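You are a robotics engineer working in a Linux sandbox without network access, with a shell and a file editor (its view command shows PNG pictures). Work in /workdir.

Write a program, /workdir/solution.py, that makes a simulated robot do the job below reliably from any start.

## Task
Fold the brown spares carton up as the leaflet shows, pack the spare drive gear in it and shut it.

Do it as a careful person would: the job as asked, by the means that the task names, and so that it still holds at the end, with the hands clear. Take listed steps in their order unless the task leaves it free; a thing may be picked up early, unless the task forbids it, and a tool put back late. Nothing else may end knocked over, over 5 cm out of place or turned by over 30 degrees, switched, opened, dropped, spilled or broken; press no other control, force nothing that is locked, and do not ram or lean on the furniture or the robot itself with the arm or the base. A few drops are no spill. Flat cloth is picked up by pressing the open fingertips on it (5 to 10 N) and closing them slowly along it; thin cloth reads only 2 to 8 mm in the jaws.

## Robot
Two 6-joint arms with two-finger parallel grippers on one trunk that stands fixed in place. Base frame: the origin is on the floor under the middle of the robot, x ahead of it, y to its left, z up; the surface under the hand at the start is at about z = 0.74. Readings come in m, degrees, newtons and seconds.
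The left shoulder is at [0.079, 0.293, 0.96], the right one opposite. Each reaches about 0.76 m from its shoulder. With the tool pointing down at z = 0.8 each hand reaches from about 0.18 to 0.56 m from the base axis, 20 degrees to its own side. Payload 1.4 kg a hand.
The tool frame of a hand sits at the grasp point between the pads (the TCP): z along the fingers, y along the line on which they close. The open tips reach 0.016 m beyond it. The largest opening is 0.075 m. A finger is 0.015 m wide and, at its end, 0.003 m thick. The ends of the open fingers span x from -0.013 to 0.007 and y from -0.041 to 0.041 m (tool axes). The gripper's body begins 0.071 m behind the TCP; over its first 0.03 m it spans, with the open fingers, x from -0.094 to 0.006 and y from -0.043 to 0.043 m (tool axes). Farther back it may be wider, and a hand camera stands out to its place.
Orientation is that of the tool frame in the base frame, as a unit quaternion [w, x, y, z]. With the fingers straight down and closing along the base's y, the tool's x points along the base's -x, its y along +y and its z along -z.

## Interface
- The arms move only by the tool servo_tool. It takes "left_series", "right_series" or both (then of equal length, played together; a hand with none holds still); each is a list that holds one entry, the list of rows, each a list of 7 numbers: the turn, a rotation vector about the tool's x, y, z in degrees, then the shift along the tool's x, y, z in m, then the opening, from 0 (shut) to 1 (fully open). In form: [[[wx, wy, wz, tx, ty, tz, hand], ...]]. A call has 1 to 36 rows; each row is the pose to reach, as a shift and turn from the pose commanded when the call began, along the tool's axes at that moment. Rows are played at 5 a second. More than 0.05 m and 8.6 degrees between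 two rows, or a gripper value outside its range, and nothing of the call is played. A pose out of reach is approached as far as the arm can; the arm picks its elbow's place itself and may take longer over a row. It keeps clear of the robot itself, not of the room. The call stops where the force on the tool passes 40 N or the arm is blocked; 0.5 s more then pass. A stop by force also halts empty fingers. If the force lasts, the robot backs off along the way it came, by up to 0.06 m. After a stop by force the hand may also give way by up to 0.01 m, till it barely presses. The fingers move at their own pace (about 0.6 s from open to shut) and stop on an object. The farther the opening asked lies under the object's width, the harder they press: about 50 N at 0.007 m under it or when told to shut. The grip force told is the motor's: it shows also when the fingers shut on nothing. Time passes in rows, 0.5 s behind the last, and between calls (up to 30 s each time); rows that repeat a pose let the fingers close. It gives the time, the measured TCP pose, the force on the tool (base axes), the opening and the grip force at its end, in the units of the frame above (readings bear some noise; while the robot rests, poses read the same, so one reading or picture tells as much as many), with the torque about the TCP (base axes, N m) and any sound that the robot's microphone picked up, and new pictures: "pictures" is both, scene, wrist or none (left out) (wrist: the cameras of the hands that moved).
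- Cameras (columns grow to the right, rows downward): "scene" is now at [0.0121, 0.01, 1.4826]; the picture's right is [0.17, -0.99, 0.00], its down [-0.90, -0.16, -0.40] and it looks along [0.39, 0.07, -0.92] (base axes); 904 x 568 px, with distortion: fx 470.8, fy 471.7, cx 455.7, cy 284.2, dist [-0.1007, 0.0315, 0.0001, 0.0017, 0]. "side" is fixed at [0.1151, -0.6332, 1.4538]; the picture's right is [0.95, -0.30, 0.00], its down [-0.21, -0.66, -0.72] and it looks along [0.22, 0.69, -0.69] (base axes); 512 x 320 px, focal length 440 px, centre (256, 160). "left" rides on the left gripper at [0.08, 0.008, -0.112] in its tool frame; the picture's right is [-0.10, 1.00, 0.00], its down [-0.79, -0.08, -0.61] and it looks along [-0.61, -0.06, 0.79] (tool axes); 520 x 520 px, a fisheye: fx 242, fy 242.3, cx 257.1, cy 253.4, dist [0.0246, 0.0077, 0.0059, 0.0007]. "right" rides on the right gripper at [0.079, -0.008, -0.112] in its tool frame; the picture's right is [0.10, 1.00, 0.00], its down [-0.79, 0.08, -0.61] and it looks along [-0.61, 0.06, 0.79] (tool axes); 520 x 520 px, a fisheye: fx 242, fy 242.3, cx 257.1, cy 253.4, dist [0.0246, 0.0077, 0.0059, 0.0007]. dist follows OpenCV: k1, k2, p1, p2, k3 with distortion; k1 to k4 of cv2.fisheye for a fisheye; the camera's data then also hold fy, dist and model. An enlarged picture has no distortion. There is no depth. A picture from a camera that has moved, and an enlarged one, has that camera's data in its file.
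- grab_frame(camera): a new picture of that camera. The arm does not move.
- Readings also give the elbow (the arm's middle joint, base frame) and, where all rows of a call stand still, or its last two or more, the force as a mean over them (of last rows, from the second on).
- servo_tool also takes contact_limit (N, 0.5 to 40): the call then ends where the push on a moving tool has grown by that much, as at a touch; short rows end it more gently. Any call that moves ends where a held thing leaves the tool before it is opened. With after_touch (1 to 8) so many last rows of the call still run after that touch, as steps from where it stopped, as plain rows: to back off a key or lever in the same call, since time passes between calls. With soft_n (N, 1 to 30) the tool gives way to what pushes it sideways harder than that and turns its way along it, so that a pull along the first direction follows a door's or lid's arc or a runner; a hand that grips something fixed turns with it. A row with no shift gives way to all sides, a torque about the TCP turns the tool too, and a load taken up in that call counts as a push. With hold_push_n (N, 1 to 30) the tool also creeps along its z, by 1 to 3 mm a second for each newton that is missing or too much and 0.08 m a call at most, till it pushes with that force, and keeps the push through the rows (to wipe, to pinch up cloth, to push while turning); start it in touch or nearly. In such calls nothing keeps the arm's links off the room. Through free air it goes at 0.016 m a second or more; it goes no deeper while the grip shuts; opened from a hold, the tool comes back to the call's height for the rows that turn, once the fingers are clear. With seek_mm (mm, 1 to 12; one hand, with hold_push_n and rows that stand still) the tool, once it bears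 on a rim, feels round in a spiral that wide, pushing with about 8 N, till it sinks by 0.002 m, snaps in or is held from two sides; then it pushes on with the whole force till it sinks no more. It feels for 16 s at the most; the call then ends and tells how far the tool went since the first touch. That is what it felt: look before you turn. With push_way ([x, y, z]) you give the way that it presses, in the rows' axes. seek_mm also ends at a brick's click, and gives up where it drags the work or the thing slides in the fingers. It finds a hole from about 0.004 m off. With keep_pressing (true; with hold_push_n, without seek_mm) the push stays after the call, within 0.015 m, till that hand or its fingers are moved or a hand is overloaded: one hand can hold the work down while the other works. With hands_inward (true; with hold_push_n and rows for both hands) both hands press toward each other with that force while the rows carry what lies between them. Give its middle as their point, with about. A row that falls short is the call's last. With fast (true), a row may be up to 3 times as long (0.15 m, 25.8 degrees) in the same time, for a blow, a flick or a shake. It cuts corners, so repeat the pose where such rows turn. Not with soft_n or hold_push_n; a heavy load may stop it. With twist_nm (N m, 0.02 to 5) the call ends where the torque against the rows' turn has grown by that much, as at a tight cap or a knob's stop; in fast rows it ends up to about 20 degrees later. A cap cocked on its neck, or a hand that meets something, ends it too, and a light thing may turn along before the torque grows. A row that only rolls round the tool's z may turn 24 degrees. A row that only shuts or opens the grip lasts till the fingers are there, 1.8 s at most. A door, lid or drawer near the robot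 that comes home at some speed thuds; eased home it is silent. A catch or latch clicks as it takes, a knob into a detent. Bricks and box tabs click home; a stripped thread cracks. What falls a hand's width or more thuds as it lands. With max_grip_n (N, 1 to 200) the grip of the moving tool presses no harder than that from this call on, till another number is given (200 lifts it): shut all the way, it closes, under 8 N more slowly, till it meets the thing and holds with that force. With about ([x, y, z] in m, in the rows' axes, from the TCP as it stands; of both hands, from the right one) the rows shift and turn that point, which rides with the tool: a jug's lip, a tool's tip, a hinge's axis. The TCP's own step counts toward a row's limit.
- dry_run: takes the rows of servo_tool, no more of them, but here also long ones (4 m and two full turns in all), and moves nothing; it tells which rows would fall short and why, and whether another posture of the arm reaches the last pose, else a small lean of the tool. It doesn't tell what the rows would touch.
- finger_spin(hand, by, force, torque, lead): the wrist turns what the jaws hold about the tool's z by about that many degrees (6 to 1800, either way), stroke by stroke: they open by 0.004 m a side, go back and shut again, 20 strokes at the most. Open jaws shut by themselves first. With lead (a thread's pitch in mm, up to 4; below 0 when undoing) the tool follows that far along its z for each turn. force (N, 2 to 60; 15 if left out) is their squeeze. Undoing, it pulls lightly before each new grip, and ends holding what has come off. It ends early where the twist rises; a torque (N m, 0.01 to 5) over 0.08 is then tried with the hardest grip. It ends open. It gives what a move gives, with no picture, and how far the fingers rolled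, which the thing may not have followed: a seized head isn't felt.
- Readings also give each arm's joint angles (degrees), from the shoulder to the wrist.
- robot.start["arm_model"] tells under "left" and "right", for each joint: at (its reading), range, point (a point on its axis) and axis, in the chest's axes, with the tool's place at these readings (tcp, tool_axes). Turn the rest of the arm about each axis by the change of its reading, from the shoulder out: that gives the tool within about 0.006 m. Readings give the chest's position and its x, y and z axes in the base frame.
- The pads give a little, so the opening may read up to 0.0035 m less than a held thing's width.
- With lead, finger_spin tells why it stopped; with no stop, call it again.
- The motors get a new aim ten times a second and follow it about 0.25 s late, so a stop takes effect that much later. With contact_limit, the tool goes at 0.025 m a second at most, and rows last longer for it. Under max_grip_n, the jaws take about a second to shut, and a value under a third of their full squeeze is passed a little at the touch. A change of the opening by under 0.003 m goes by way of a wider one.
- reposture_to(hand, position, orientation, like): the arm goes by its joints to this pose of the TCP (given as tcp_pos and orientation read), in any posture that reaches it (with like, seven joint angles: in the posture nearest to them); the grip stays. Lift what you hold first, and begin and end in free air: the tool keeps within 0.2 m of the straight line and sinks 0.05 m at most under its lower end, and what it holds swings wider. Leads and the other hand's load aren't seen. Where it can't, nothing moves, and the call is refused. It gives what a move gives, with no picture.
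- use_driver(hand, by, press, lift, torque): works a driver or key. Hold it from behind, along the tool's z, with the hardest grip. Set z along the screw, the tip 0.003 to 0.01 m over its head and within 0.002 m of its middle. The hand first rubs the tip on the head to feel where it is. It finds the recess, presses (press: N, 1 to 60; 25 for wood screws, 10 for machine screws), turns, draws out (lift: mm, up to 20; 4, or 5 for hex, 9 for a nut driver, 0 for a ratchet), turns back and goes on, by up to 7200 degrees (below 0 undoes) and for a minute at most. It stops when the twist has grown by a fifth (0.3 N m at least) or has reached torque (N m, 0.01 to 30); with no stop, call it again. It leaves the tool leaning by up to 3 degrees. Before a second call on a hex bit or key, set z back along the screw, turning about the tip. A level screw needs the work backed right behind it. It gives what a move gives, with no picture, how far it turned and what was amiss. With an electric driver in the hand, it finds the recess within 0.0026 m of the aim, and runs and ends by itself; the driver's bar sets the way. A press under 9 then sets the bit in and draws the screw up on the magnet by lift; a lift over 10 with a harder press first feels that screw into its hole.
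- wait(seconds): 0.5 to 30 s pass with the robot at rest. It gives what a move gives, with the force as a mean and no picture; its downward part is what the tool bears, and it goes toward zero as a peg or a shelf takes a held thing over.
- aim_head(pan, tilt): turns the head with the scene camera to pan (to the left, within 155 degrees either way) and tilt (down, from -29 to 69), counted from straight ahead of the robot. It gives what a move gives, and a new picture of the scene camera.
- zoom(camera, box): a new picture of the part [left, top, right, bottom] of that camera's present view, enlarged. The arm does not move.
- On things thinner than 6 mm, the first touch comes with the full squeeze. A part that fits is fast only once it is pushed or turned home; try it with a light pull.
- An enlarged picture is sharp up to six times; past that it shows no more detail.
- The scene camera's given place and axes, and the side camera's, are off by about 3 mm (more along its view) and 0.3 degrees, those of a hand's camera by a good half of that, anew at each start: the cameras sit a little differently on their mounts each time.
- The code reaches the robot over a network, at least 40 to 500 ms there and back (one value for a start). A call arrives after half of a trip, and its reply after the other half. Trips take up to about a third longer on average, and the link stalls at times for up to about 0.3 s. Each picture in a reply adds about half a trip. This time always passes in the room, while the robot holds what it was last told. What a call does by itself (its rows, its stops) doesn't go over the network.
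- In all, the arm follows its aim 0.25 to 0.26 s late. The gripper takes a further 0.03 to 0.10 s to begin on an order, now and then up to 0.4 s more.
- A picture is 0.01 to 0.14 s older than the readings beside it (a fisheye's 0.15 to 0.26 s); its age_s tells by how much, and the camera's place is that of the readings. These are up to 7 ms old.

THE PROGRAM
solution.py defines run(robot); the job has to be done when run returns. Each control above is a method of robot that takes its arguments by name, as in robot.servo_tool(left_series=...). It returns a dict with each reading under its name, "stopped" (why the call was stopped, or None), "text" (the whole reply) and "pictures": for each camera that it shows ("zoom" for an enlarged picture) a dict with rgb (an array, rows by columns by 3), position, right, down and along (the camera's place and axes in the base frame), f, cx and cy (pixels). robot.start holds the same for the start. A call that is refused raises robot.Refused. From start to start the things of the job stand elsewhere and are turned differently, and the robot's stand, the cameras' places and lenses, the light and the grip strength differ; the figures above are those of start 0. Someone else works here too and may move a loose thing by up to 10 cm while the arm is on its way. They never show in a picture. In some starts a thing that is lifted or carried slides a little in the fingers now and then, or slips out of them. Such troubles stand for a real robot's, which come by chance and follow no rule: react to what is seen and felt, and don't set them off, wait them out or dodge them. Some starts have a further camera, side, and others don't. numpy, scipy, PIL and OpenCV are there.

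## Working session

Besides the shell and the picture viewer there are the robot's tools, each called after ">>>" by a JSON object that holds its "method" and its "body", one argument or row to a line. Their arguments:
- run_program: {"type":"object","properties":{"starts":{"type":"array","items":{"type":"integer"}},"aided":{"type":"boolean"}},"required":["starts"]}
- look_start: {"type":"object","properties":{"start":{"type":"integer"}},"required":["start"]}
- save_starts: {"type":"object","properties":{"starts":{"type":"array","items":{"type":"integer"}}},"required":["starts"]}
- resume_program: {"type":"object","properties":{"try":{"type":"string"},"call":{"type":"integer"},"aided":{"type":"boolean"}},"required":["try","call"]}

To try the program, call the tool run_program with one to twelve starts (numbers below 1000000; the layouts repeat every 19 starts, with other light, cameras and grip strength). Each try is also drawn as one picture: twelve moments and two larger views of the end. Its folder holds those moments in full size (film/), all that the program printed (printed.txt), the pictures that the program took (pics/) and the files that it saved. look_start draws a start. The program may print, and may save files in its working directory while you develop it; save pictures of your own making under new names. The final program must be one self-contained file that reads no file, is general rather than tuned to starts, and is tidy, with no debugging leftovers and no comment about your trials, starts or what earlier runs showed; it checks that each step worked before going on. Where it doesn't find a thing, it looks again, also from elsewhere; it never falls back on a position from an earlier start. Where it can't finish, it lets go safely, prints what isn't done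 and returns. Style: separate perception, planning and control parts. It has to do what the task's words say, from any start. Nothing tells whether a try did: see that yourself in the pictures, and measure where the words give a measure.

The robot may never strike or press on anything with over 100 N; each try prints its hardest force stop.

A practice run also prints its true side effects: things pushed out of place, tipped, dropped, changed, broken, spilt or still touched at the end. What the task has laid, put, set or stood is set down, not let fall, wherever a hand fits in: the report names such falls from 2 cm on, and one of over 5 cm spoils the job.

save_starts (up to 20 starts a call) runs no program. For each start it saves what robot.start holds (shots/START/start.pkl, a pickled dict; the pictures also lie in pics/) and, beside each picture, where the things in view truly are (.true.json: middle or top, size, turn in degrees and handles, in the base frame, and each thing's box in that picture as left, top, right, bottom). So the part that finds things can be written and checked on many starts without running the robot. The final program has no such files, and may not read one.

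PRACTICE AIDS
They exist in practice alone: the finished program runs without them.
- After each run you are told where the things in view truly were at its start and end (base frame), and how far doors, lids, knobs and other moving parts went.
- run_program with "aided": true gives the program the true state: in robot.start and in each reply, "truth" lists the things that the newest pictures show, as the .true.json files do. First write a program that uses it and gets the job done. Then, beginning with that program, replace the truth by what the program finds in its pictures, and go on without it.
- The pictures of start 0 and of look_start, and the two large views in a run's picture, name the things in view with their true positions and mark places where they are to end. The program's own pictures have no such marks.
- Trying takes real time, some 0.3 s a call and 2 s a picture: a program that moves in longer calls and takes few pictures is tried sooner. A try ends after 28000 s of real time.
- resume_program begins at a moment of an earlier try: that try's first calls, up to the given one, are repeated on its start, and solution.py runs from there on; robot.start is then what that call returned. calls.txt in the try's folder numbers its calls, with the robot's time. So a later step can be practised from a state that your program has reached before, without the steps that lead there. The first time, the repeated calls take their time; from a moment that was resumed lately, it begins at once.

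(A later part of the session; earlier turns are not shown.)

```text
truly, at the end (base frame, m): brown spares carton middle [0.351, 0.047, 0.741], turned 180.0 degrees; spare drive gear middle [0.355, 0.043, 0.762], turned 73.0 degrees; brown spares carton inside top [0.351, 0.045, 0.743], turned 180.0 degrees; brown spares carton wall top middle [0.352, 0.105, 0.797], turned to 88.7 degrees (shut 90.0, open 0.0); brown spares carton right front ear middle [0.304, 0.105, 0.769], turned to 89.6 degrees (shut 90.0, open 0.0); brown spares carton front wall middle [0.352, 0.109, 0.769], turned to 89.5 degrees (shut 90.0, open 0.0); brown spares carton inner wall middle [0.352, 0.101, 0.769], turned to 90.5 degrees (shut 90.0, open 0.0); brown spares carton lid flap middle [0.352, 0.097, 0.775], turned to 88.2 degrees (shut 90.0, open 0.0); brown spares carton left front ear middle [0.399, 0.105, 0.769], turned to 89.6 degrees (shut 90.0, open 0.0); notepad middle [0.635, -0.52, 0.744], turned -86.0 degrees; brown spares carton right side middle [0.274, 0.047, 0.769], turned to 89.2 degrees (shut 90.0, open 0.0); brown spares carton right lid wing middle [0.279, 0.043, 0.777], turned to 89.5 degrees (shut 90.0, open 0.0); brown spares carton lid middle [0.351, 0.039, 0.797], turned to 91.5 degrees (shut 90.0, open 0.0); brown spares carton left lid wing middle [0.424, 0.042, 0.777], turned to 88.0 degrees (shut 90.0, open 0.0); brown spares carton left side middle [0.428, 0.046, 0.769], turned to 89.2 degrees (shut 90.0, open 0.0); brown spares carton right back ear middle [0.303, -0.012, 0.769], turned to 89.4 degrees (shut 90.0, open 0.0)
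truly, parts that move: brown spares carton right side turns from 90 (shut) to 0 (open) degrees: -0 at the start, -0 to 142.7 on the way, 89.2 at the end; brown spares carton back wall turns from 90 (shut) to 0 (open) degrees: -0 at the start, -1.2 to 90.5 on the way, 87.6 at the end; brown spares carton right back ear turns from 90 (shut) to 0 (open) degrees: 0 at the start, -17.6 to 145.4 on the way, 89.4 at the end; brown spares carton front wall turns from 90 (shut) to 0 (open) degrees: -0 at the start, -1.6 to 90.5 on the way, 89.5 at the end; brown spares carton right front ear turns from 90 (shut) to 0 (open) degrees: -0 at the start, -17.7 to 145.4 on the way, 89.6 at the end; brown spares carton wall top turns from 90 (shut) to 0 (open) degrees: -0 at the start, -0.7 to 90 on the way, 88.7 at the end; brown spares carton inner wall turns from 90 (shut) to 0 (open) degrees: -0 at the start, -0 to 127 on the way, 90.5 at the end; brown spares carton left side turns from 90 (shut) to 0 (open) degrees: -0 at the start, -0 to 142.1 on the way, 89.2 at the end
end 407 1139.4

start 18: the program ran to its end; ended at 991 s after 381 calls; force stops 0; side effects: none; picture: runs/055_start18/film.png
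truly, at the start (base frame, m): brown spares carton middle [0.304, -0.043, 0.741], turned 147.0 degrees; spare drive gear middle [0.536, 0.06, 0.759], turned -103.0 degrees; brown spares carton inside top [0.303, -0.044, 0.743], turned 147.0 degrees; brown spares carton right front ear middle [0.264, 0.087, 0.741], turned to -0.0 degrees (shut 90.0, open 0.0); brown spares carton inner wall middle [0.385, 0.084, 0.741], turned to -0.0 degrees (shut 90.0, open 0.0); brown spares carton wall top middle [0.369, 0.058, 0.741], turned to -0.0 degrees (shut 90.0, open 0.0); brown spares carton front wall middle [0.352, 0.032, 0.741], turned to -0.0 degrees (shut 90.0, open 0.0); brown spares carton right side middle [0.217, 0.013, 0.741], turned to -0.0 degrees (shut 90.0, open 0.0); brown spares carton left back ear middle [0.345, -0.173, 0.741], turned to 0.0 degrees (shut 90.0, open 0.0); brown spares carton back wall middle [0.256, -0.118, 0.741], turned to -0.0 degrees (shut 90.0, open 0.0); brown spares carton left lid wing middle [0.287, -0.241, 0.741], turned to 0.0 degrees (shut 90.0, open 0.0); brown spares carton left front ear middle [0.439, -0.025, 0.741], turned to -0.0 degrees (shut 90.0, open 0.0); brown spares carton lid middle [0.211, -0.189, 0.741], turned to -0.0 degrees (shut 90.0, open 0.0); brown spares carton left side middle [0.392, -0.099, 0.741], turned to -0.0 degrees (shut 90.0, open 0.0); brown spares carton lid flap middle [0.168, -0.256, 0.741], turned to -0.0 degrees (shut 90.0, open 0.0); brown spares carton right back ear middle [0.169, -0.061, 0.741], turned to 0.0 degrees (shut 90.0, open 0.0)
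truly, at the end (base frame, m): brown spares carton middle [0.343, 0.02, 0.741], turned -180.0 degrees; spare drive gear middle [0.338, 0.017, 0.762], turned -76.0 degrees; brown spares carton inside top [0.343, 0.018, 0.743], turned -180.0 degrees; brown spares carton wall top middle [0.342, 0.079, 0.796], turned to 91.1 degrees (shut 90.0, open 0.0); brown spares carton right front ear middle [0.295, 0.078, 0.769], turned to 89.6 degrees (shut 90.0, open 0.0); brown spares carton front wall middle [0.342, 0.082, 0.769], turned to 89.5 degrees (shut 90.0, open 0.0); brown spares carton inner wall middle [0.342, 0.075, 0.769], turned to 89.4 degrees (shut 90.0, open 0.0); brown spares carton lid flap middle [0.342, 0.071, 0.773], turned to 86.1 degrees (shut 90.0, open 0.0); brown spares carton left front ear middle [0.39, 0.079, 0.769], turned to 89.6 degrees (shut 90.0, open 0.0); brown spares carton right back ear middle [0.296, -0.039, 0.769], turned to 89.5 degrees (shut 90.0, open 0.0); brown spares carton back wall middle [0.343, -0.043, 0.769], turned to 87.7 degrees (shut 90.0, open 0.0); brown spares carton right side middle [0.266, 0.02, 0.769], turned to 89.3 degrees (shut 90.0, open 0.0); brown spares carton left back ear middle [0.391, -0.038, 0.769], turned to 89.5 degrees (shut 90.0, open 0.0); brown spares carton right lid wing middle [0.271, 0.015, 0.776], turned to 89.6 degrees (shut 90.0, open 0.0); brown spares carton lid middle [0.343, 0.013, 0.796], turned to 92.4 degrees (shut 90.0, open 0.0)
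truly, parts that move: brown spares carton right front ear turns from 90 (shut) to 0 (open) degrees: -0 at the start, -18.4 to 145.4 on the way, 89.6 at the end; brown spares carton inner wall turns from 90 (shut) to 0 (open) degrees: -0 at the start, -0 to 126 on the way, 89.4 at the end; brown spares carton wall top turns from 90 (shut) to 0 (open) degrees: -0 at the start, -0.3 to 91.1 on the way, 91.1 at the end; brown spares carton front wall turns from 90 (shut) to 0 (open) degrees: -0 at the start, -1.4 to 90.5 on the way, 89.5 at the end; brown spares carton right side turns from 90 (shut) to 0 (open) degrees: -0 at the start, -0 to 143 on the way, 89.3 at the end; brown spares carton left back ear turns from 90 (shut) to 0 (open) degrees: 0 at the start, -9.5 to 145.3 on the way, 89.5 at the end; brown spares carton back wall turns from 90 (shut) to 0 (open) degrees: -0 at the start, -0.9 to 90.4 on the way, 87.7 at the end; brown spares carton left lid wing turns from 90 (shut) to 0 (open) degrees: 0 at the start, 0 to 149.3 on the way, 88.1 at the end
end 381 990.6

start 1: the program ran to its end; ended at 1078 s after 459 calls; force stops 0; side effects: none; picture: runs/055_start1/film.png
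truly, at the start (base frame, m): brown spares carton middle [0.362, -0.127, 0.741], turned 160.0 degrees; spare drive gear middle [0.391, 0.116, 0.759], turned 18.0 degrees; brown spares carton inside top [0.361, -0.129, 0.743], turned 160.0 degrees; brown spares carton back wall middle [0.331, -0.211, 0.741], turned to -0.0 degrees (shut 90.0, open 0.0); brown spares carton lid middle [0.301, -0.29, 0.741], turned to -0.0 degrees (shut 90.0, open 0.0); brown spares carton left back ear middle [0.429, -0.246, 0.741], turned to 0.0 degrees (shut 90.0, open 0.0); brown spares carton right back ear middle [0.234, -0.173, 0.741], turned to 0.0 degrees (shut 90.0, open 0.0); brown spares carton left side middle [0.46, -0.164, 0.741], turned to -0.0 degrees (shut 90.0, open 0.0); brown spares carton left lid wing middle [0.387, -0.325, 0.741], turned to 0.0 degrees (shut 90.0, open 0.0); brown spares carton right side middle [0.264, -0.091, 0.741], turned to -0.0 degrees (shut 90.0, open 0.0); brown spares carton right lid wing middle [0.214, -0.26, 0.741], turned to 0.0 degrees (shut 90.0, open 0.0); brown spares carton front wall middle [0.393, -0.044, 0.741], turned to -0.0 degrees (shut 90.0, open 0.0); brown spares carton lid flap middle [0.274, -0.364, 0.741], turned to -0.0 degrees (shut 90.0, open 0.0); brown spares carton left front ear middle [0.49, -0.082, 0.741], turned to -0.0 degrees (shut 90.0, open 0.0); brown spares carton wall top middle [0.404, -0.015, 0.741], turned to -0.0 degrees (shut 90.0, open 0.0); brown spares carton right front ear middle [0.295, -0.009, 0.741], turned to -0.0 degrees (shut 90.0, open 0.0)
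truly, at the end (base frame, m): brown spares carton middle [0.338, 0.13, 0.741], turned 179.0 degrees; spare drive gear middle [0.34, 0.119, 0.762], turned 45.0 degrees; brown spares carton inside top [0.338, 0.128, 0.743], turned 179.0 degrees; brown spares carton wall top middle [0.338, 0.189, 0.797], turned to 85.9 degrees (shut 90.0, open 0.0); brown spares carton right front ear middle [0.291, 0.189, 0.769], turned to 89.6 degrees (shut 90.0, open 0.0); brown spares carton front wall middle [0.338, 0.192, 0.769], turned to 89.5 degrees (shut 90.0, open 0.0); brown spares carton inner wall middle [0.338, 0.185, 0.77], turned to 93.3 degrees (shut 90.0, open 0.0); brown spares carton left front ear middle [0.386, 0.188, 0.769], turned to 89.6 degrees (shut 90.0, open 0.0); brown spares carton right side middle [0.261, 0.131, 0.769], turned to 89.1 degrees (shut 90.0, open 0.0); brown spares carton left side middle [0.415, 0.129, 0.769], turned to 89.1 degrees (shut 90.0, open 0.0); brown spares carton right back ear middle [0.289, 0.07, 0.769], turned to 86.0 degrees (shut 90.0, open 0.0); brown spares carton left back ear middle [0.385, 0.069, 0.769], turned to 85.6 degrees (shut 90.0, open 0.0); brown spares carton right lid wing middle [0.264, 0.021, 0.839], turned to 88.9 degrees (shut 90.0, open 0.0); brown spares carton back wall middle [0.337, 0.047, 0.759], turned to 39.4 degrees (shut 90.0, open 0.0); brown spares carton lid flap middle [0.336, -0.004, 0.897], turned to 64.7 degrees (shut 90.0, open 0.0); brown spares carton lid middle [0.336, 0.003, 0.828], turned to 26.8 degrees (shut 90.0, open 0.0)
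truly, parts that move: brown spares carton back wall turns from 90 (shut) to 0 (open) degrees: -0 at the start, -1.9 to 90.5 on the way, 39.4 at the end; brown spares carton lid turns from 90 (shut) to 0 (open) degrees: -0 at the start, -0.6 to 55.7 on the way, 26.8 at the end; brown spares carton left back ear turns from 90 (shut) to 0 (open) degrees: 0 at the start, -12 to 145.1 on the way, 85.6 at the end; brown spares carton right back ear turns from 90 (shut) to 0 (open) degrees: 0 at the start, -17.6 to 145.8 on the way, 86 at the end; brown spares carton left side turns from 90 (shut) to 0 (open) degrees: -0 at the start, -0 to 140.5 on the way, 89.1 at the end; brown spares carton left lid wing turns from 90 (shut) to 0 (open) degrees: 0 at the start, 0 to 150.3 on the way, 88.6 at the end; brown spares carton right side turns from 90 (shut) to 0 (open) degrees: -0 at the start, -0 to 142.7 on the way, 89.1 at the end; brown spares carton right lid wing turns from 90 (shut) to 0 (open) degrees: 0 at the start, 0 to 150.6 on the way, 88.9 at the end
459 FAILED Trouble('the lid does not stay shut')
end 459 1073.8

start 2: the program ran to its end; ended at 1057 s after 441 calls; force stops 0; side effects: none; picture: runs/055_start2/film.png
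truly, at the start (base frame, m): brown spares carton middle [0.419, -0.18, 0.741], turned 171.0 degrees; spare drive gear middle [0.409, 0.095, 0.759], turned -60.0 degrees; brown spares carton inside top [0.419, -0.181, 0.743], turned 171.0 degrees; brown spares carton back wall middle [0.405, -0.268, 0.741], turned to -0.0 degrees (shut 90.0, open 0.0); brown spares carton right back ear middle [0.303, -0.25, 0.741], turned to 0.0 degrees (shut 90.0, open 0.0); brown spares carton lid middle [0.392, -0.351, 0.741], turned to -0.0 degrees (shut 90.0, open 0.0); brown spares carton right side middle [0.316, -0.163, 0.741], turned to -0.0 degrees (shut 90.0, open 0.0); brown spares carton right lid wing middle [0.301, -0.339, 0.741], turned to 0.0 degrees (shut 90.0, open 0.0); brown spares carton left back ear middle [0.508, -0.282, 0.741], turned to 0.0 degrees (shut 90.0, open 0.0); brown spares carton left side middle [0.522, -0.196, 0.741], turned to -0.0 degrees (shut 90.0, open 0.0); brown spares carton left lid wing middle [0.482, -0.368, 0.741], turned to 0.0 degrees (shut 90.0, open 0.0); brown spares carton front wall middle [0.433, -0.091, 0.741], turned to -0.0 degrees (shut 90.0, open 0.0); brown spares carton lid flap middle [0.38, -0.429, 0.741], turned to -0.0 degrees (shut 90.0, open 0.0); brown spares carton right front ear middle [0.33, -0.077, 0.741], turned to -0.0 degrees (shut 90.0, open 0.0); brown spares carton wall top middle [0.438, -0.061, 0.741], turned to -0.0 degrees (shut 90.0, open 0.0); brown spares carton left front ear middle [0.536, -0.109, 0.741], turned to -0.0 degrees (shut 90.0, open 0.0)
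truly, at the end (base frame, m): brown spares carton middle [0.339, 0.133, 0.741], turned -179.0 degrees; spare drive gear middle [0.339, 0.12, 0.762], turned -31.0 degrees; brown spares carton inside top [0.339, 0.132, 0.743], turned -179.0 degrees; brown spares carton wall top middle [0.338, 0.192, 0.797], turned to 86.0 degrees (shut 90.0, open 0.0); brown spares carton right front ear middle [0.291, 0.191, 0.769], turned to 89.6 degrees (shut 90.0, open 0.0); brown spares carton front wall middle [0.338, 0.195, 0.769], turned to 89.5 degrees (shut 90.0, open 0.0); brown spares carton inner wall middle [0.338, 0.188, 0.77], turned to 93.3 degrees (shut 90.0, open 0.0); brown spares carton left front ear middle [0.386, 0.193, 0.769], turned to 89.6 degrees (shut 90.0, open 0.0); brown spares carton right side middle [0.262, 0.132, 0.769], turned to 89.1 degrees (shut 90.0, open 0.0); brown spares carton left side middle [0.416, 0.135, 0.769], turned to 89.1 degrees (shut 90.0, open 0.0); brown spares carton right back ear middle [0.293, 0.072, 0.769], turned to 86.2 degrees (shut 90.0, open 0.0); brown spares carton right lid wing middle [0.269, 0.04, 0.845], turned to 89.1 degrees (shut 90.0, open 0.0); brown spares carton left back ear middle [0.388, 0.074, 0.769], turned to 86.2 degrees (shut 90.0, open 0.0); brown spares carton lid flap middle [0.341, 0.029, 0.905], turned to 70.5 degrees (shut 90.0, open 0.0); brown spares carton back wall middle [0.341, 0.053, 0.762], turned to 48.2 degrees (shut 90.0, open 0.0); brown spares carton lid middle [0.341, 0.023, 0.838], turned to 28.9 degrees (shut 90.0, open 0.0)
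truly, parts that move: brown spares carton back wall turns from 90 (shut) to 0 (open) degrees: -0 at the start, -2.4 to 90.5 on the way, 48.2 at the end; brown spares carton right back ear turns from 90 (shut) to 0 (open) degrees: 0 at the start, -12.4 to 145.6 on the way, 86.2 at the end; brown spares carton lid turns from 90 (shut) to 0 (open) degrees: -0 at the start, -0.2 to 54.2 on the way, 28.9 at the end; brown spares carton right side turns from 90 (shut) to 0 (open) degrees: -0 at the start, -0 to 140.7 on the way, 89.1 at the end; brown spares carton right lid wing turns from 90 (shut) to 0 (open) degrees: 0 at the start, 0 to 151 on the way, 89.1 at the end; brown spares carton left back ear turns from 90 (shut) to 0 (open) degrees: 0 at the start, -17 to 144.9 on the way, 86.2 at the end; brown spares carton left side turns from 90 (shut) to 0 (open) degrees: -0 at the start, -0 to 142.4 on the way, 89.1 at the end; brown spares carton left lid wing turns from 90 (shut) to 0 (open) degrees: 0 at the start, 0 to 149.5 on the way, 88.2 at the end
441 FAILED Trouble('the lid does not stay shut')
end 441 1053.2

start 5: the program ran to its end; ended at 1052 s after 406 calls; force stops 0; side effects: none; picture: runs/055_start5/film.png
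truly, at the start (base frame, m): brown spares carton middle [0.3, -0.204, 0.741], turned -176.0 degrees; spare drive gear middle [0.413, 0.106, 0.759], turned 102.0 degrees; brown spares carton inside top [0.3, -0.206, 0.743], turned -176.0 degrees; brown spares carton inner wall middle [0.289, -0.054, 0.741], turned to -0.0 degrees (shut 90.0, open 0.0); brown spares carton wall top middle [0.291, -0.084, 0.741], turned to -0.0 degrees (shut 90.0, open 0.0); brown spares carton front wall middle [0.293, -0.115, 0.741], turned to -0.0 degrees (shut 90.0, open 0.0); brown spares carton right front ear middle [0.19, -0.125, 0.741], turned to -0.0 degrees (shut 90.0, open 0.0); brown spares carton left front ear middle [0.397, -0.109, 0.741], turned to -0.0 degrees (shut 90.0, open 0.0); brown spares carton back wall middle [0.307, -0.293, 0.741], turned to -0.0 degrees (shut 90.0, open 0.0); brown spares carton right back ear middle [0.203, -0.299, 0.741], turned to 0.0 degrees (shut 90.0, open 0.0); brown spares carton lid middle [0.314, -0.377, 0.741], turned to -0.0 degrees (shut 90.0, open 0.0); brown spares carton right side middle [0.196, -0.212, 0.741], turned to -0.0 degrees (shut 90.0, open 0.0); brown spares carton right lid wing middle [0.222, -0.387, 0.741], turned to 0.0 degrees (shut 90.0, open 0.0); brown spares carton left back ear middle [0.411, -0.283, 0.741], turned to 0.0 degrees (shut 90.0, open 0.0); brown spares carton left side middle [0.404, -0.196, 0.741], turned to -0.0 degrees (shut 90.0, open 0.0); brown spares carton left lid wing middle [0.406, -0.372, 0.741], turned to 0.0 degrees (shut 90.0, open 0.0)
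truly, at the end (base frame, m): brown spares carton middle [0.339, 0.06, 0.741], turned -179.0 degrees; spare drive gear middle [0.343, 0.055, 0.762], turned 130.0 degrees; brown spares carton inside top [0.339, 0.059, 0.743], turned -179.0 degrees; brown spares carton wall top middle [0.338, 0.119, 0.796], turned to 92.0 degrees (shut 90.0, open 0.0); brown spares carton right front ear middle [0.291, 0.118, 0.769], turned to 89.6 degrees (shut 90.0, open 0.0); brown spares carton front wall middle [0.338, 0.122, 0.769], turned to 89.5 degrees (shut 90.0, open 0.0); brown spares carton inner wall middle [0.338, 0.116, 0.769], turned to 88.2 degrees (shut 90.0, open 0.0); brown spares carton lid flap middle [0.338, 0.111, 0.773], turned to 86.3 degrees (shut 90.0, open 0.0); brown spares carton left front ear middle [0.386, 0.119, 0.769], turned to 89.6 degrees (shut 90.0, open 0.0); brown spares carton right side middle [0.262, 0.06, 0.769], turned to 89.5 degrees (shut 90.0, open 0.0); brown spares carton right lid wing middle [0.267, 0.055, 0.776], turned to 88.6 degrees (shut 90.0, open 0.0); brown spares carton lid middle [0.339, 0.053, 0.796], turned to 92.5 degrees (shut 90.0, open 0.0); brown spares carton left side middle [0.416, 0.061, 0.769], turned to 89.5 degrees (shut 90.0, open 0.0); brown spares carton left lid wing middle [0.412, 0.057, 0.776], turned to 88.3 degrees (shut 90.0, open 0.0)
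truly, parts that move: brown spares carton inner wall turns from 90 (shut) to 0 (open) degrees: -0 at the start, -0 to 125.9 on the way, 88.2 at the end; brown spares carton wall top turns from 90 (shut) to 0 (open) degrees: -0 at the start, -0.7 to 92.3 on the way, 92 at the end; brown spares carton front wall turns from 90 (shut) to 0 (open) degrees: -0 at the start, -0.8 to 90.5 on the way, 89.5 at the end; brown spares carton right front ear turns from 90 (shut) to 0 (open) degrees: -0 at the start, -19.1 to 145 on the way, 89.6 at the end; brown spares carton left front ear turns from 90 (shut) to 0 (open) degrees: -0 at the start, -9.8 to 145.8 on the way, 89.6 at the end; brown spares carton back wall turns from 90 (shut) to 0 (open) degrees: -0 at the start, -2.9 to 90.5 on the way, 87.7 at the end; brown spares carton right back ear turns from 90 (shut) to 0 (open) degrees: 0 at the start, -19.1 to 145 on the way, 89.5 at the end; brown spares carton lid turns from 90 (shut) to 0 (open) degrees: -0 at the start, -0.2 to 92.5 on the way, 92.5 at the end
end 406 1052.0

start 6: the program ran to its end; ended at 1192 s after 453 calls; force stops 1, the hardest at 40 N; side effects: none; picture: runs/055_start6/film.png
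truly, at the start (base frame, m): brown spares carton middle [0.318, -0.17, 0.741], turned -164.0 degrees; spare drive gear middle [0.334, 0.087, 0.759], turned 73.0 degrees; brown spares carton inside top [0.318, -0.171, 0.743], turned -164.0 degrees; brown spares carton inner wall middle [0.276, -0.025, 0.741], turned to -0.0 degrees (shut 90.0, open 0.0); brown spares carton back wall middle [0.343, -0.255, 0.741], turned to -0.0 degrees (shut 90.0, open 0.0); brown spares carton wall top middle [0.284, -0.054, 0.741], turned to -0.0 degrees (shut 90.0, open 0.0); brown spares carton right back ear middle [0.242, -0.283, 0.741], turned to 0.0 degrees (shut 90.0, open 0.0); brown spares carton left front ear middle [0.393, -0.056, 0.741], turned to -0.0 degrees (shut 90.0, open 0.0); brown spares carton right side middle [0.218, -0.199, 0.741], turned to -0.0 degrees (shut 90.0, open 0.0); brown spares carton lid middle [0.366, -0.336, 0.741], turned to -0.0 degrees (shut 90.0, open 0.0); brown spares carton front wall middle [0.293, -0.084, 0.741], turned to -0.0 degrees (shut 90.0, open 0.0); brown spares carton right lid wing middle [0.279, -0.364, 0.741], turned to 0.0 degrees (shut 90.0, open 0.0); brown spares carton left back ear middle [0.442, -0.225, 0.741], turned to 0.0 degrees (shut 90.0, open 0.0); brown spares carton left side middle [0.418, -0.14, 0.741], turned to -0.0 degrees (shut 90.0, open 0.0); brown spares carton left lid wing middle [0.455, -0.313, 0.741], turned to 0.0 degrees (shut 90.0, open 0.0); brown spares carton right front ear middle [0.194, -0.114, 0.741], turned to -0.0 degrees (shut 90.0, open 0.0)
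truly, at the end (base frame, m): brown spares carton middle [0.337, 0.122, 0.741], turned 179.0 degrees; spare drive gear middle [0.341, 0.106, 0.762], turned 108.0 degrees; brown spares carton inside top [0.337, 0.121, 0.743], turned 179.0 degrees; brown spares carton wall top middle [0.338, 0.181, 0.797], turned to 86.4 degrees (shut 90.0, open 0.0); brown spares carton right front ear middle [0.29, 0.181, 0.769], turned to 89.6 degrees (shut 90.0, open 0.0); brown spares carton front wall middle [0.338, 0.184, 0.769], turned to 89.5 degrees (shut 90.0, open 0.0); brown spares carton inner wall middle [0.338, 0.177, 0.77], turned to 92.8 degrees (shut 90.0, open 0.0); brown spares carton left front ear middle [0.385, 0.18, 0.769], turned to 89.6 degrees (shut 90.0, open 0.0); brown spares carton right side middle [0.26, 0.123, 0.769], turned to 89.1 degrees (shut 90.0, open 0.0); brown spares carton left side middle [0.414, 0.121, 0.769], turned to 89.1 degrees (shut 90.0, open 0.0); brown spares carton right back ear middle [0.289, 0.063, 0.769], turned to 86.3 degrees (shut 90.0, open 0.0); brown spares carton right lid wing middle [0.263, 0.033, 0.845], turned to 89.0 degrees (shut 90.0, open 0.0); brown spares carton left back ear middle [0.384, 0.062, 0.769], turned to 86.3 degrees (shut 90.0, open 0.0); brown spares carton lid flap middle [0.336, 0.018, 0.908], turned to 61.7 degrees (shut 90.0, open 0.0); brown spares carton back wall middle [0.336, 0.043, 0.762], turned to 48.7 degrees (shut 90.0, open 0.0); brown spares carton left lid wing middle [0.409, 0.031, 0.845], turned to 87.2 degrees (shut 90.0, open 0.0)
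truly, parts that move: brown spares carton inner wall turns from 90 (shut) to 0 (open) degrees: -0 at the start, -0 to 124.7 on the way, 92.8 at the end; brown spares carton back wall turns from 90 (shut) to 0 (open) degrees: -0 at the start, -0.7 to 90.5 on the way, 48.7 at the end; brown spares carton wall top turns from 90 (shut) to 0 (open) degrees: -0 at the start, -0.7 to 90.4 on the way, 86.4 at the end; brown spares carton right back ear turns from 90 (shut) to 0 (open) degrees: 0 at the start, -18 to 145.5 on the way, 86.3 at the end; brown spares carton left front ear turns from 90 (shut) to 0 (open) degrees: -0 at the start, -9 to 146.1 on the way, 89.6 at the end; brown spares carton right side turns from 90 (shut) to 0 (open) degrees: -0 at the start, -0 to 142.8 on the way, 89.1 at the end; brown spares carton lid turns from 90 (shut) to 0 (open) degrees: -0 at the start, -4.6 to 54.7 on the way, 32.6 at the end; brown spares carton front wall turns from 90 (shut) to 0 (open) degrees: -0 at the start, -1.9 to 90.5 on the way, 89.5 at the end
453 FAILED Trouble('the lid does not stay shut')
end 453 1186.2

start 7: the program ran to its end; ended at 932 s after 376 calls; force stops 1, the hardest at 40 N; side effects: none; picture: runs/055_start7/film.png
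truly, at the start (base frame, m): brown spares carton middle [0.403, -0.136, 0.741], turned -160.0 degrees; spare drive gear middle [0.515, 0.094, 0.759], turned -148.0 degrees; brown spares carton inside top [0.404, -0.138, 0.743], turned -160.0 degrees; brown spares carton right back ear middle [0.336, -0.254, 0.741], turned to 0.0 degrees (shut 90.0, open 0.0); brown spares carton right side middle [0.305, -0.172, 0.741], turned to -0.0 degrees (shut 90.0, open 0.0); brown spares carton back wall middle [0.434, -0.22, 0.741], turned to -0.0 degrees (shut 90.0, open 0.0); brown spares carton right lid wing middle [0.378, -0.333, 0.741], turned to 0.0 degrees (shut 90.0, open 0.0); brown spares carton right front ear middle [0.275, -0.09, 0.741], turned to -0.0 degrees (shut 90.0, open 0.0); brown spares carton lid middle [0.463, -0.299, 0.741], turned to -0.0 degrees (shut 90.0, open 0.0); brown spares carton front wall middle [0.372, -0.052, 0.741], turned to -0.0 degrees (shut 90.0, open 0.0); brown spares carton wall top middle [0.361, -0.023, 0.741], turned to -0.0 degrees (shut 90.0, open 0.0); brown spares carton left back ear middle [0.531, -0.182, 0.741], turned to 0.0 degrees (shut 90.0, open 0.0); brown spares carton left side middle [0.501, -0.1, 0.741], turned to -0.0 degrees (shut 90.0, open 0.0); brown spares carton inner wall middle [0.351, 0.005, 0.741], turned to -0.0 degrees (shut 90.0, open 0.0); brown spares carton left lid wing middle [0.55, -0.269, 0.741], turned to 0.0 degrees (shut 90.0, open 0.0); brown spares carton lid flap middle [0.491, -0.373, 0.741], turned to -0.0 degrees (shut 90.0, open 0.0)
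truly, at the end (base frame, m): brown spares carton middle [0.336, 0.024, 0.741], turned -179.0 degrees; spare drive gear middle [0.337, 0.021, 0.762], turned -123.0 degrees; brown spares carton inside top [0.336, 0.022, 0.743], turned -179.0 degrees; brown spares carton wall top middle [0.334, 0.083, 0.796], turned to 89.7 degrees (shut 90.0, open 0.0); brown spares carton right front ear middle [0.287, 0.082, 0.769], turned to 89.6 degrees (shut 90.0, open 0.0); brown spares carton front wall middle [0.334, 0.086, 0.769], turned to 89.5 degrees (shut 90.0, open 0.0); brown spares carton inner wall middle [0.334, 0.079, 0.769], turned to 90.8 degrees (shut 90.0, open 0.0); brown spares carton lid flap middle [0.334, 0.075, 0.773], turned to 86.2 degrees (shut 90.0, open 0.0); brown spares carton left front ear middle [0.382, 0.084, 0.769], turned to 89.6 degrees (shut 90.0, open 0.0); brown spares carton right back ear middle [0.289, -0.035, 0.769], turned to 89.5 degrees (shut 90.0, open 0.0); brown spares carton back wall middle [0.337, -0.039, 0.769], turned to 87.7 degrees (shut 90.0, open 0.0); brown spares carton left back ear middle [0.384, -0.033, 0.769], turned to 89.5 degrees (shut 90.0, open 0.0); brown spares carton right side middle [0.259, 0.023, 0.769], turned to 89.3 degrees (shut 90.0, open 0.0); brown spares carton right lid wing middle [0.263, 0.018, 0.776], turned to 88.8 degrees (shut 90.0, open 0.0); brown spares carton lid middle [0.336, 0.017, 0.796], turned to 92.3 degrees (shut 90.0, open 0.0)
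truly, parts that move: brown spares carton right back ear turns from 90 (shut) to 0 (open) degrees: 0 at the start, -22 to 145.4 on the way, 89.5 at the end; brown spares carton right side turns from 90 (shut) to 0 (open) degrees: -0 at the start, -0 to 144.3 on the way, 89.3 at the end; brown spares carton back wall turns from 90 (shut) to 0 (open) degrees: -0 at the start, -1.4 to 90.4 on the way, 87.7 at the end; brown spares carton right lid wing turns from 90 (shut) to 0 (open) degrees: 0 at the start, -0.3 to 150.8 on the way, 88.8 at the end; brown spares carton right front ear turns from 90 (shut) to 0 (open) degrees: -0 at the start, -22 to 145.3 on the way, 89.6 at the end; brown spares carton lid turns from 90 (shut) to 0 (open) degrees: -0 at the start, -0.2 to 92.3 on the way, 92.3 at the end; brown spares carton front wall turns from 90 (shut) to 0 (open) degrees: -0 at the start, -1.2 to 90.5 on the way, 89.5 at the end; brown spares carton wall top turns from 90 (shut) to 0 (open) degrees: -0 at the start, -2.2 to 90.6 on the way, 89.7 at the end
end 376 932.3

start 8: the program ran to its end; ended at 1163 s after 444 calls; force stops 0; side effects: none; picture: runs/055_start8/film.png
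truly, at the start (base frame, m): brown spares carton middle [0.36, -0.005, 0.741], turned -156.0 degrees; spare drive gear middle [0.487, 0.202, 0.759], turned -17.0 degrees; brown spares carton inside top [0.361, -0.007, 0.743], turned -156.0 degrees; brown spares carton right back ear middle [0.3, -0.127, 0.741], turned to 0.0 degrees (shut 90.0, open 0.0); brown spares carton back wall middle [0.396, -0.087, 0.741], turned to -0.0 degrees (shut 90.0, open 0.0); brown spares carton right side middle [0.265, -0.047, 0.741], turned to -0.0 degrees (shut 90.0, open 0.0); brown spares carton right lid wing middle [0.346, -0.203, 0.741], turned to 0.0 degrees (shut 90.0, open 0.0); brown spares carton lid middle [0.43, -0.164, 0.741], turned to -0.0 degrees (shut 90.0, open 0.0); brown spares carton right front ear middle [0.23, 0.034, 0.741], turned to -0.0 degrees (shut 90.0, open 0.0); brown spares carton front wall middle [0.324, 0.077, 0.741], turned to -0.0 degrees (shut 90.0, open 0.0); brown spares carton left back ear middle [0.491, -0.044, 0.741], turned to 0.0 degrees (shut 90.0, open 0.0); brown spares carton left side middle [0.456, 0.037, 0.741], turned to -0.0 degrees (shut 90.0, open 0.0); brown spares carton wall top middle [0.312, 0.105, 0.741], turned to -0.0 degrees (shut 90.0, open 0.0); brown spares carton left lid wing middle [0.515, -0.13, 0.741], turned to 0.0 degrees (shut 90.0, open 0.0); brown spares carton lid flap middle [0.461, -0.236, 0.741], turned to -0.0 degrees (shut 90.0, open 0.0); brown spares carton inner wall middle [0.3, 0.133, 0.741], turned to -0.0 degrees (shut 90.0, open 0.0)
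truly, at the end (base frame, m): brown spares carton middle [0.345, 0.081, 0.741], turned -179.0 degrees; spare drive gear middle [0.348, 0.078, 0.762], turned -4.0 degrees; brown spares carton inside top [0.345, 0.08, 0.743], turned -179.0 degrees; brown spares carton wall top middle [0.344, 0.14, 0.796], turned to 92.7 degrees (shut 90.0, open 0.0); brown spares carton right front ear middle [0.297, 0.139, 0.769], turned to 89.6 degrees (shut 90.0, open 0.0); brown spares carton front wall middle [0.344, 0.143, 0.769], turned to 89.5 degrees (shut 90.0, open 0.0); brown spares carton inner wall middle [0.344, 0.137, 0.769], turned to 87.6 degrees (shut 90.0, open 0.0); brown spares carton lid flap middle [0.344, 0.132, 0.773], turned to 86.2 degrees (shut 90.0, open 0.0); brown spares carton left front ear middle [0.391, 0.14, 0.769], turned to 89.6 degrees (shut 90.0, open 0.0); brown spares carton right side middle [0.268, 0.081, 0.769], turned to 89.5 degrees (shut 90.0, open 0.0); brown spares carton right lid wing middle [0.273, 0.076, 0.776], turned to 89.7 degrees (shut 90.0, open 0.0); brown spares carton lid middle [0.345, 0.074, 0.796], turned to 92.5 degrees (shut 90.0, open 0.0); brown spares carton left lid wing middle [0.417, 0.078, 0.776], turned to 88.6 degrees (shut 90.0, open 0.0); brown spares carton left side middle [0.421, 0.082, 0.769], turned to 89.5 degrees (shut 90.0, open 0.0); brown spares carton right back ear middle [0.298, 0.022, 0.769], turned to 89.5 degrees (shut 90.0, open 0.0); brown spares carton back wall middle [0.345, 0.019, 0.769], turned to 87.7 degrees (shut 90.0, open 0.0)
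truly, parts that move: brown spares carton right back ear turns from 90 (shut) to 0 (open) degrees: 0 at the start, -15.7 to 145.6 on the way, 89.5 at the end; brown spares carton back wall turns from 90 (shut) to 0 (open) degrees: -0 at the start, -2.6 to 90.5 on the way, 87.7 at the end; brown spares carton right side turns from 90 (shut) to 0 (open) degrees: -0 at the start, -0 to 142 on the way, 89.5 at the end; brown spares carton right lid wing turns from 90 (shut) to 0 (open) degrees: 0 at the start, 0 to 151.9 on the way, 89.7 at the end; brown spares carton lid turns from 90 (shut) to 0 (open) degrees: -0 at the start, -1.1 to 92.5 on the way, 92.5 at the end; brown spares carton right front ear turns from 90 (shut) to 0 (open) degrees: -0 at the start, -15.8 to 145.5 on the way, 89.6 at the end; brown spares carton front wall turns from 90 (shut) to 0 (open) degrees: -0 at the start, -2.8 to 90.5 on the way, 89.5 at the end; brown spares carton left back ear turns from 90 (shut) to 0 (open) degrees: 0 at the start, -12.3 to 145.1 on the way, 89.5 at the end
end 444 1162.6

start 9: the program ran to its end; ended at 1065 s after 374 calls; force stops 0; side effects: none; picture: runs/055_start9/film.png
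truly, at the start (base frame, m): brown spares carton middle [0.338, -0.097, 0.741], turned -171.0 degrees; spare drive gear middle [0.392, 0.14, 0.759], turned -127.0 degrees; brown spares carton inside top [0.338, -0.099, 0.743], turned -171.0 degrees; brown spares carton back wall middle [0.352, -0.185, 0.741], turned to -0.0 degrees (shut 90.0, open 0.0); brown spares carton lid middle [0.365, -0.268, 0.741], turned to -0.0 degrees (shut 90.0, open 0.0); brown spares carton right back ear middle [0.249, -0.2, 0.741], turned to 0.0 degrees (shut 90.0, open 0.0); brown spares carton right lid wing middle [0.275, -0.285, 0.741], turned to 0.0 degrees (shut 90.0, open 0.0); brown spares carton left back ear middle [0.454, -0.167, 0.741], turned to 0.0 degrees (shut 90.0, open 0.0); brown spares carton left lid wing middle [0.457, -0.256, 0.741], turned to 0.0 degrees (shut 90.0, open 0.0); brown spares carton right side middle [0.235, -0.114, 0.741], turned to -0.0 degrees (shut 90.0, open 0.0); brown spares carton lid flap middle [0.378, -0.346, 0.741], turned to -0.0 degrees (shut 90.0, open 0.0); brown spares carton left side middle [0.44, -0.08, 0.741], turned to -0.0 degrees (shut 90.0, open 0.0); brown spares carton front wall middle [0.323, -0.009, 0.741], turned to -0.0 degrees (shut 90.0, open 0.0); brown spares carton right front ear middle [0.221, -0.027, 0.741], turned to -0.0 degrees (shut 90.0, open 0.0); brown spares carton wall top middle [0.318, 0.022, 0.741], turned to -0.0 degrees (shut 90.0, open 0.0); brown spares carton left front ear middle [0.426, 0.006, 0.741], turned to -0.0 degrees (shut 90.0, open 0.0)
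truly, at the end (base frame, m): brown spares carton middle [0.344, 0.035, 0.741], turned -179.0 degrees; spare drive gear middle [0.348, 0.03, 0.762], turned -101.0 degrees; brown spares carton inside top [0.344, 0.033, 0.743], turned -179.0 degrees; brown spares carton wall top middle [0.343, 0.094, 0.796], turned to 91.2 degrees (shut 90.0, open 0.0); brown spares carton right front ear middle [0.295, 0.092, 0.769], turned to 89.6 degrees (shut 90.0, open 0.0); brown spares carton front wall middle [0.343, 0.097, 0.769], turned to 89.5 degrees (shut 90.0, open 0.0); brown spares carton inner wall middle [0.343, 0.09, 0.769], turned to 89.1 degrees (shut 90.0, open 0.0); brown spares carton lid flap middle [0.343, 0.086, 0.773], turned to 86.2 degrees (shut 90.0, open 0.0); brown spares carton left front ear middle [0.39, 0.095, 0.769], turned to 89.6 degrees (shut 90.0, open 0.0); brown spares carton right side middle [0.268, 0.033, 0.769], turned to 89.3 degrees (shut 90.0, open 0.0); brown spares carton right lid wing middle [0.272, 0.029, 0.776], turned to 89.0 degrees (shut 90.0, open 0.0); brown spares carton right back ear middle [0.298, -0.024, 0.769], turned to 89.5 degrees (shut 90.0, open 0.0); brown spares carton lid middle [0.344, 0.028, 0.796], turned to 92.4 degrees (shut 90.0, open 0.0); brown spares carton back wall middle [0.346, -0.028, 0.769], turned to 87.7 degrees (shut 90.0, open 0.0); brown spares carton left back ear middle [0.393, -0.022, 0.769], turned to 89.5 degrees (shut 90.0, open 0.0); brown spares carton left side middle [0.421, 0.037, 0.769], turned to 89.3 degrees (shut 90.0, open 0.0)
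truly, parts that move: brown spares carton back wall turns from 90 (shut) to 0 (open) degrees: -0 at the start, -1 to 90.5 on the way, 87.7 at the end; brown spares carton lid turns from 90 (shut) to 0 (open) degrees: -0 at the start, -0.2 to 92.4 on the way, 92.4 at the end; brown spares carton right back ear turns from 90 (shut) to 0 (open) degrees: 0 at the start, -18.6 to 145.6 on the way, 89.5 at the end; brown spares carton right lid wing turns from 90 (shut) to 0 (open) degrees: 0 at the start, 0 to 150.7 on the way, 89 at the end; brown spares carton left back ear turns from 90 (shut) to 0 (open) degrees: 0 at the start, -11.7 to 145 on the way, 89.5 at the end; brown spares carton left lid wing turns from 90 (shut) to 0 (open) degrees: 0 at the start, 0 to 149.2 on the way, 88.1 at the end; brown spares carton right side turns from 90 (shut) to 0 (open) degrees: -0 at the start, -0 to 143 on the way, 89.3 at the end; brown spares carton lid flap turns from 90 (shut) to 0 (open) degrees: -0 at the start, -34.3 to 119.4 on the way, 86.2 at the end
end 374 1064.8

start 10: the program ran to its end; ended at 1083 s after 386 calls; force stops 0; side effects: none; picture: runs/055_start10/film.png
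truly, at the start (base frame, m): brown spares carton middle [0.405, -0.114, 0.741], turned -167.0 degrees; spare drive gear middle [0.387, 0.143, 0.759], turned 66.0 degrees; brown spares carton inside top [0.405, -0.115, 0.743], turned -167.0 degrees; brown spares carton right back ear middle [0.323, -0.223, 0.741], turned to 0.0 degrees (shut 90.0, open 0.0); brown spares carton right side middle [0.303, -0.138, 0.741], turned to -0.0 degrees (shut 90.0, open 0.0); brown spares carton back wall middle [0.425, -0.201, 0.741], turned to -0.0 degrees (shut 90.0, open 0.0); brown spares carton inner wall middle [0.37, 0.033, 0.741], turned to -0.0 degrees (shut 90.0, open 0.0); brown spares carton wall top middle [0.377, 0.003, 0.741], turned to -0.0 degrees (shut 90.0, open 0.0); brown spares carton right lid wing middle [0.355, -0.306, 0.741], turned to 0.0 degrees (shut 90.0, open 0.0); brown spares carton right front ear middle [0.283, -0.052, 0.741], turned to -0.0 degrees (shut 90.0, open 0.0); brown spares carton lid middle [0.444, -0.282, 0.741], turned to -0.0 degrees (shut 90.0, open 0.0); brown spares carton front wall middle [0.384, -0.027, 0.741], turned to -0.0 degrees (shut 90.0, open 0.0); brown spares carton left back ear middle [0.526, -0.175, 0.741], turned to 0.0 degrees (shut 90.0, open 0.0); brown spares carton left side middle [0.506, -0.09, 0.741], turned to -0.0 degrees (shut 90.0, open 0.0); brown spares carton left front ear middle [0.486, -0.005, 0.741], turned to -0.0 degrees (shut 90.0, open 0.0); brown spares carton left lid wing middle [0.534, -0.264, 0.741], turned to 0.0 degrees (shut 90.0, open 0.0)
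truly, at the end (base frame, m): brown spares carton middle [0.338, 0.047, 0.741], turned 179.0 degrees; spare drive gear middle [0.342, 0.042, 0.762], turned 89.0 degrees; brown spares carton inside top [0.338, 0.046, 0.743], turned 179.0 degrees; brown spares carton wall top middle [0.339, 0.106, 0.796], turned to 90.3 degrees (shut 90.0, open 0.0); brown spares carton right front ear middle [0.291, 0.106, 0.769], turned to 89.6 degrees (shut 90.0, open 0.0); brown spares carton front wall middle [0.339, 0.109, 0.769], turned to 89.5 degrees (shut 90.0, open 0.0); brown spares carton inner wall middle [0.339, 0.102, 0.769], turned to 89.0 degrees (shut 90.0, open 0.0); brown spares carton lid flap middle [0.339, 0.098, 0.773], turned to 87.4 degrees (shut 90.0, open 0.0); brown spares carton left front ear middle [0.386, 0.105, 0.769], turned to 89.6 degrees (shut 90.0, open 0.0); brown spares carton right side middle [0.261, 0.048, 0.769], turned to 89.4 degrees (shut 90.0, open 0.0); brown spares carton right lid wing middle [0.266, 0.044, 0.776], turned to 89.3 degrees (shut 90.0, open 0.0); brown spares carton lid middle [0.338, 0.04, 0.796], turned to 92.3 degrees (shut 90.0, open 0.0); brown spares carton left side middle [0.415, 0.047, 0.769], turned to 89.3 degrees (shut 90.0, open 0.0); brown spares carton left lid wing middle [0.411, 0.042, 0.776], turned to 88.4 degrees (shut 90.0, open 0.0); brown spares carton right back ear middle [0.29, -0.011, 0.769], turned to 89.5 degrees (shut 90.0, open 0.0); brown spares carton back wall middle [0.338, -0.015, 0.769], turned to 87.7 degrees (shut 90.0, open 0.0)
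truly, parts that move: brown spares carton right back ear turns from 90 (shut) to 0 (open) degrees: 0 at the start, -23.6 to 145.4 on the way, 89.5 at the end; brown spares carton right side turns from 90 (shut) to 0 (open) degrees: -0 at the start, -0 to 144.8 on the way, 89.4 at the end; brown spares carton back wall turns from 90 (shut) to 0 (open) degrees: -0 at the start, -1.9 to 90.5 on the way, 87.7 at the end; brown spares carton inner wall turns from 90 (shut) to 0 (open) degrees: -0 at the start, -0 to 126 on the way, 89 at the end; brown spares carton wall top turns from 90 (shut) to 0 (open) degrees: -0 at the start, -0.8 to 91.4 on the way, 90.3 at the end; brown spares carton right lid wing turns from 90 (shut) to 0 (open) degrees: 0 at the start, 0 to 151.5 on the way, 89.3 at the end; brown spares carton right front ear turns from 90 (shut) to 0 (open) degrees: -0 at the start, -23.6 to 145 on the way, 89.6 at the end; brown spares carton lid turns from 90 (shut) to 0 (open) degrees: -0 at the start, -1.2 to 92.4 on the way, 92.3 at the end
end 386 1082.5
```

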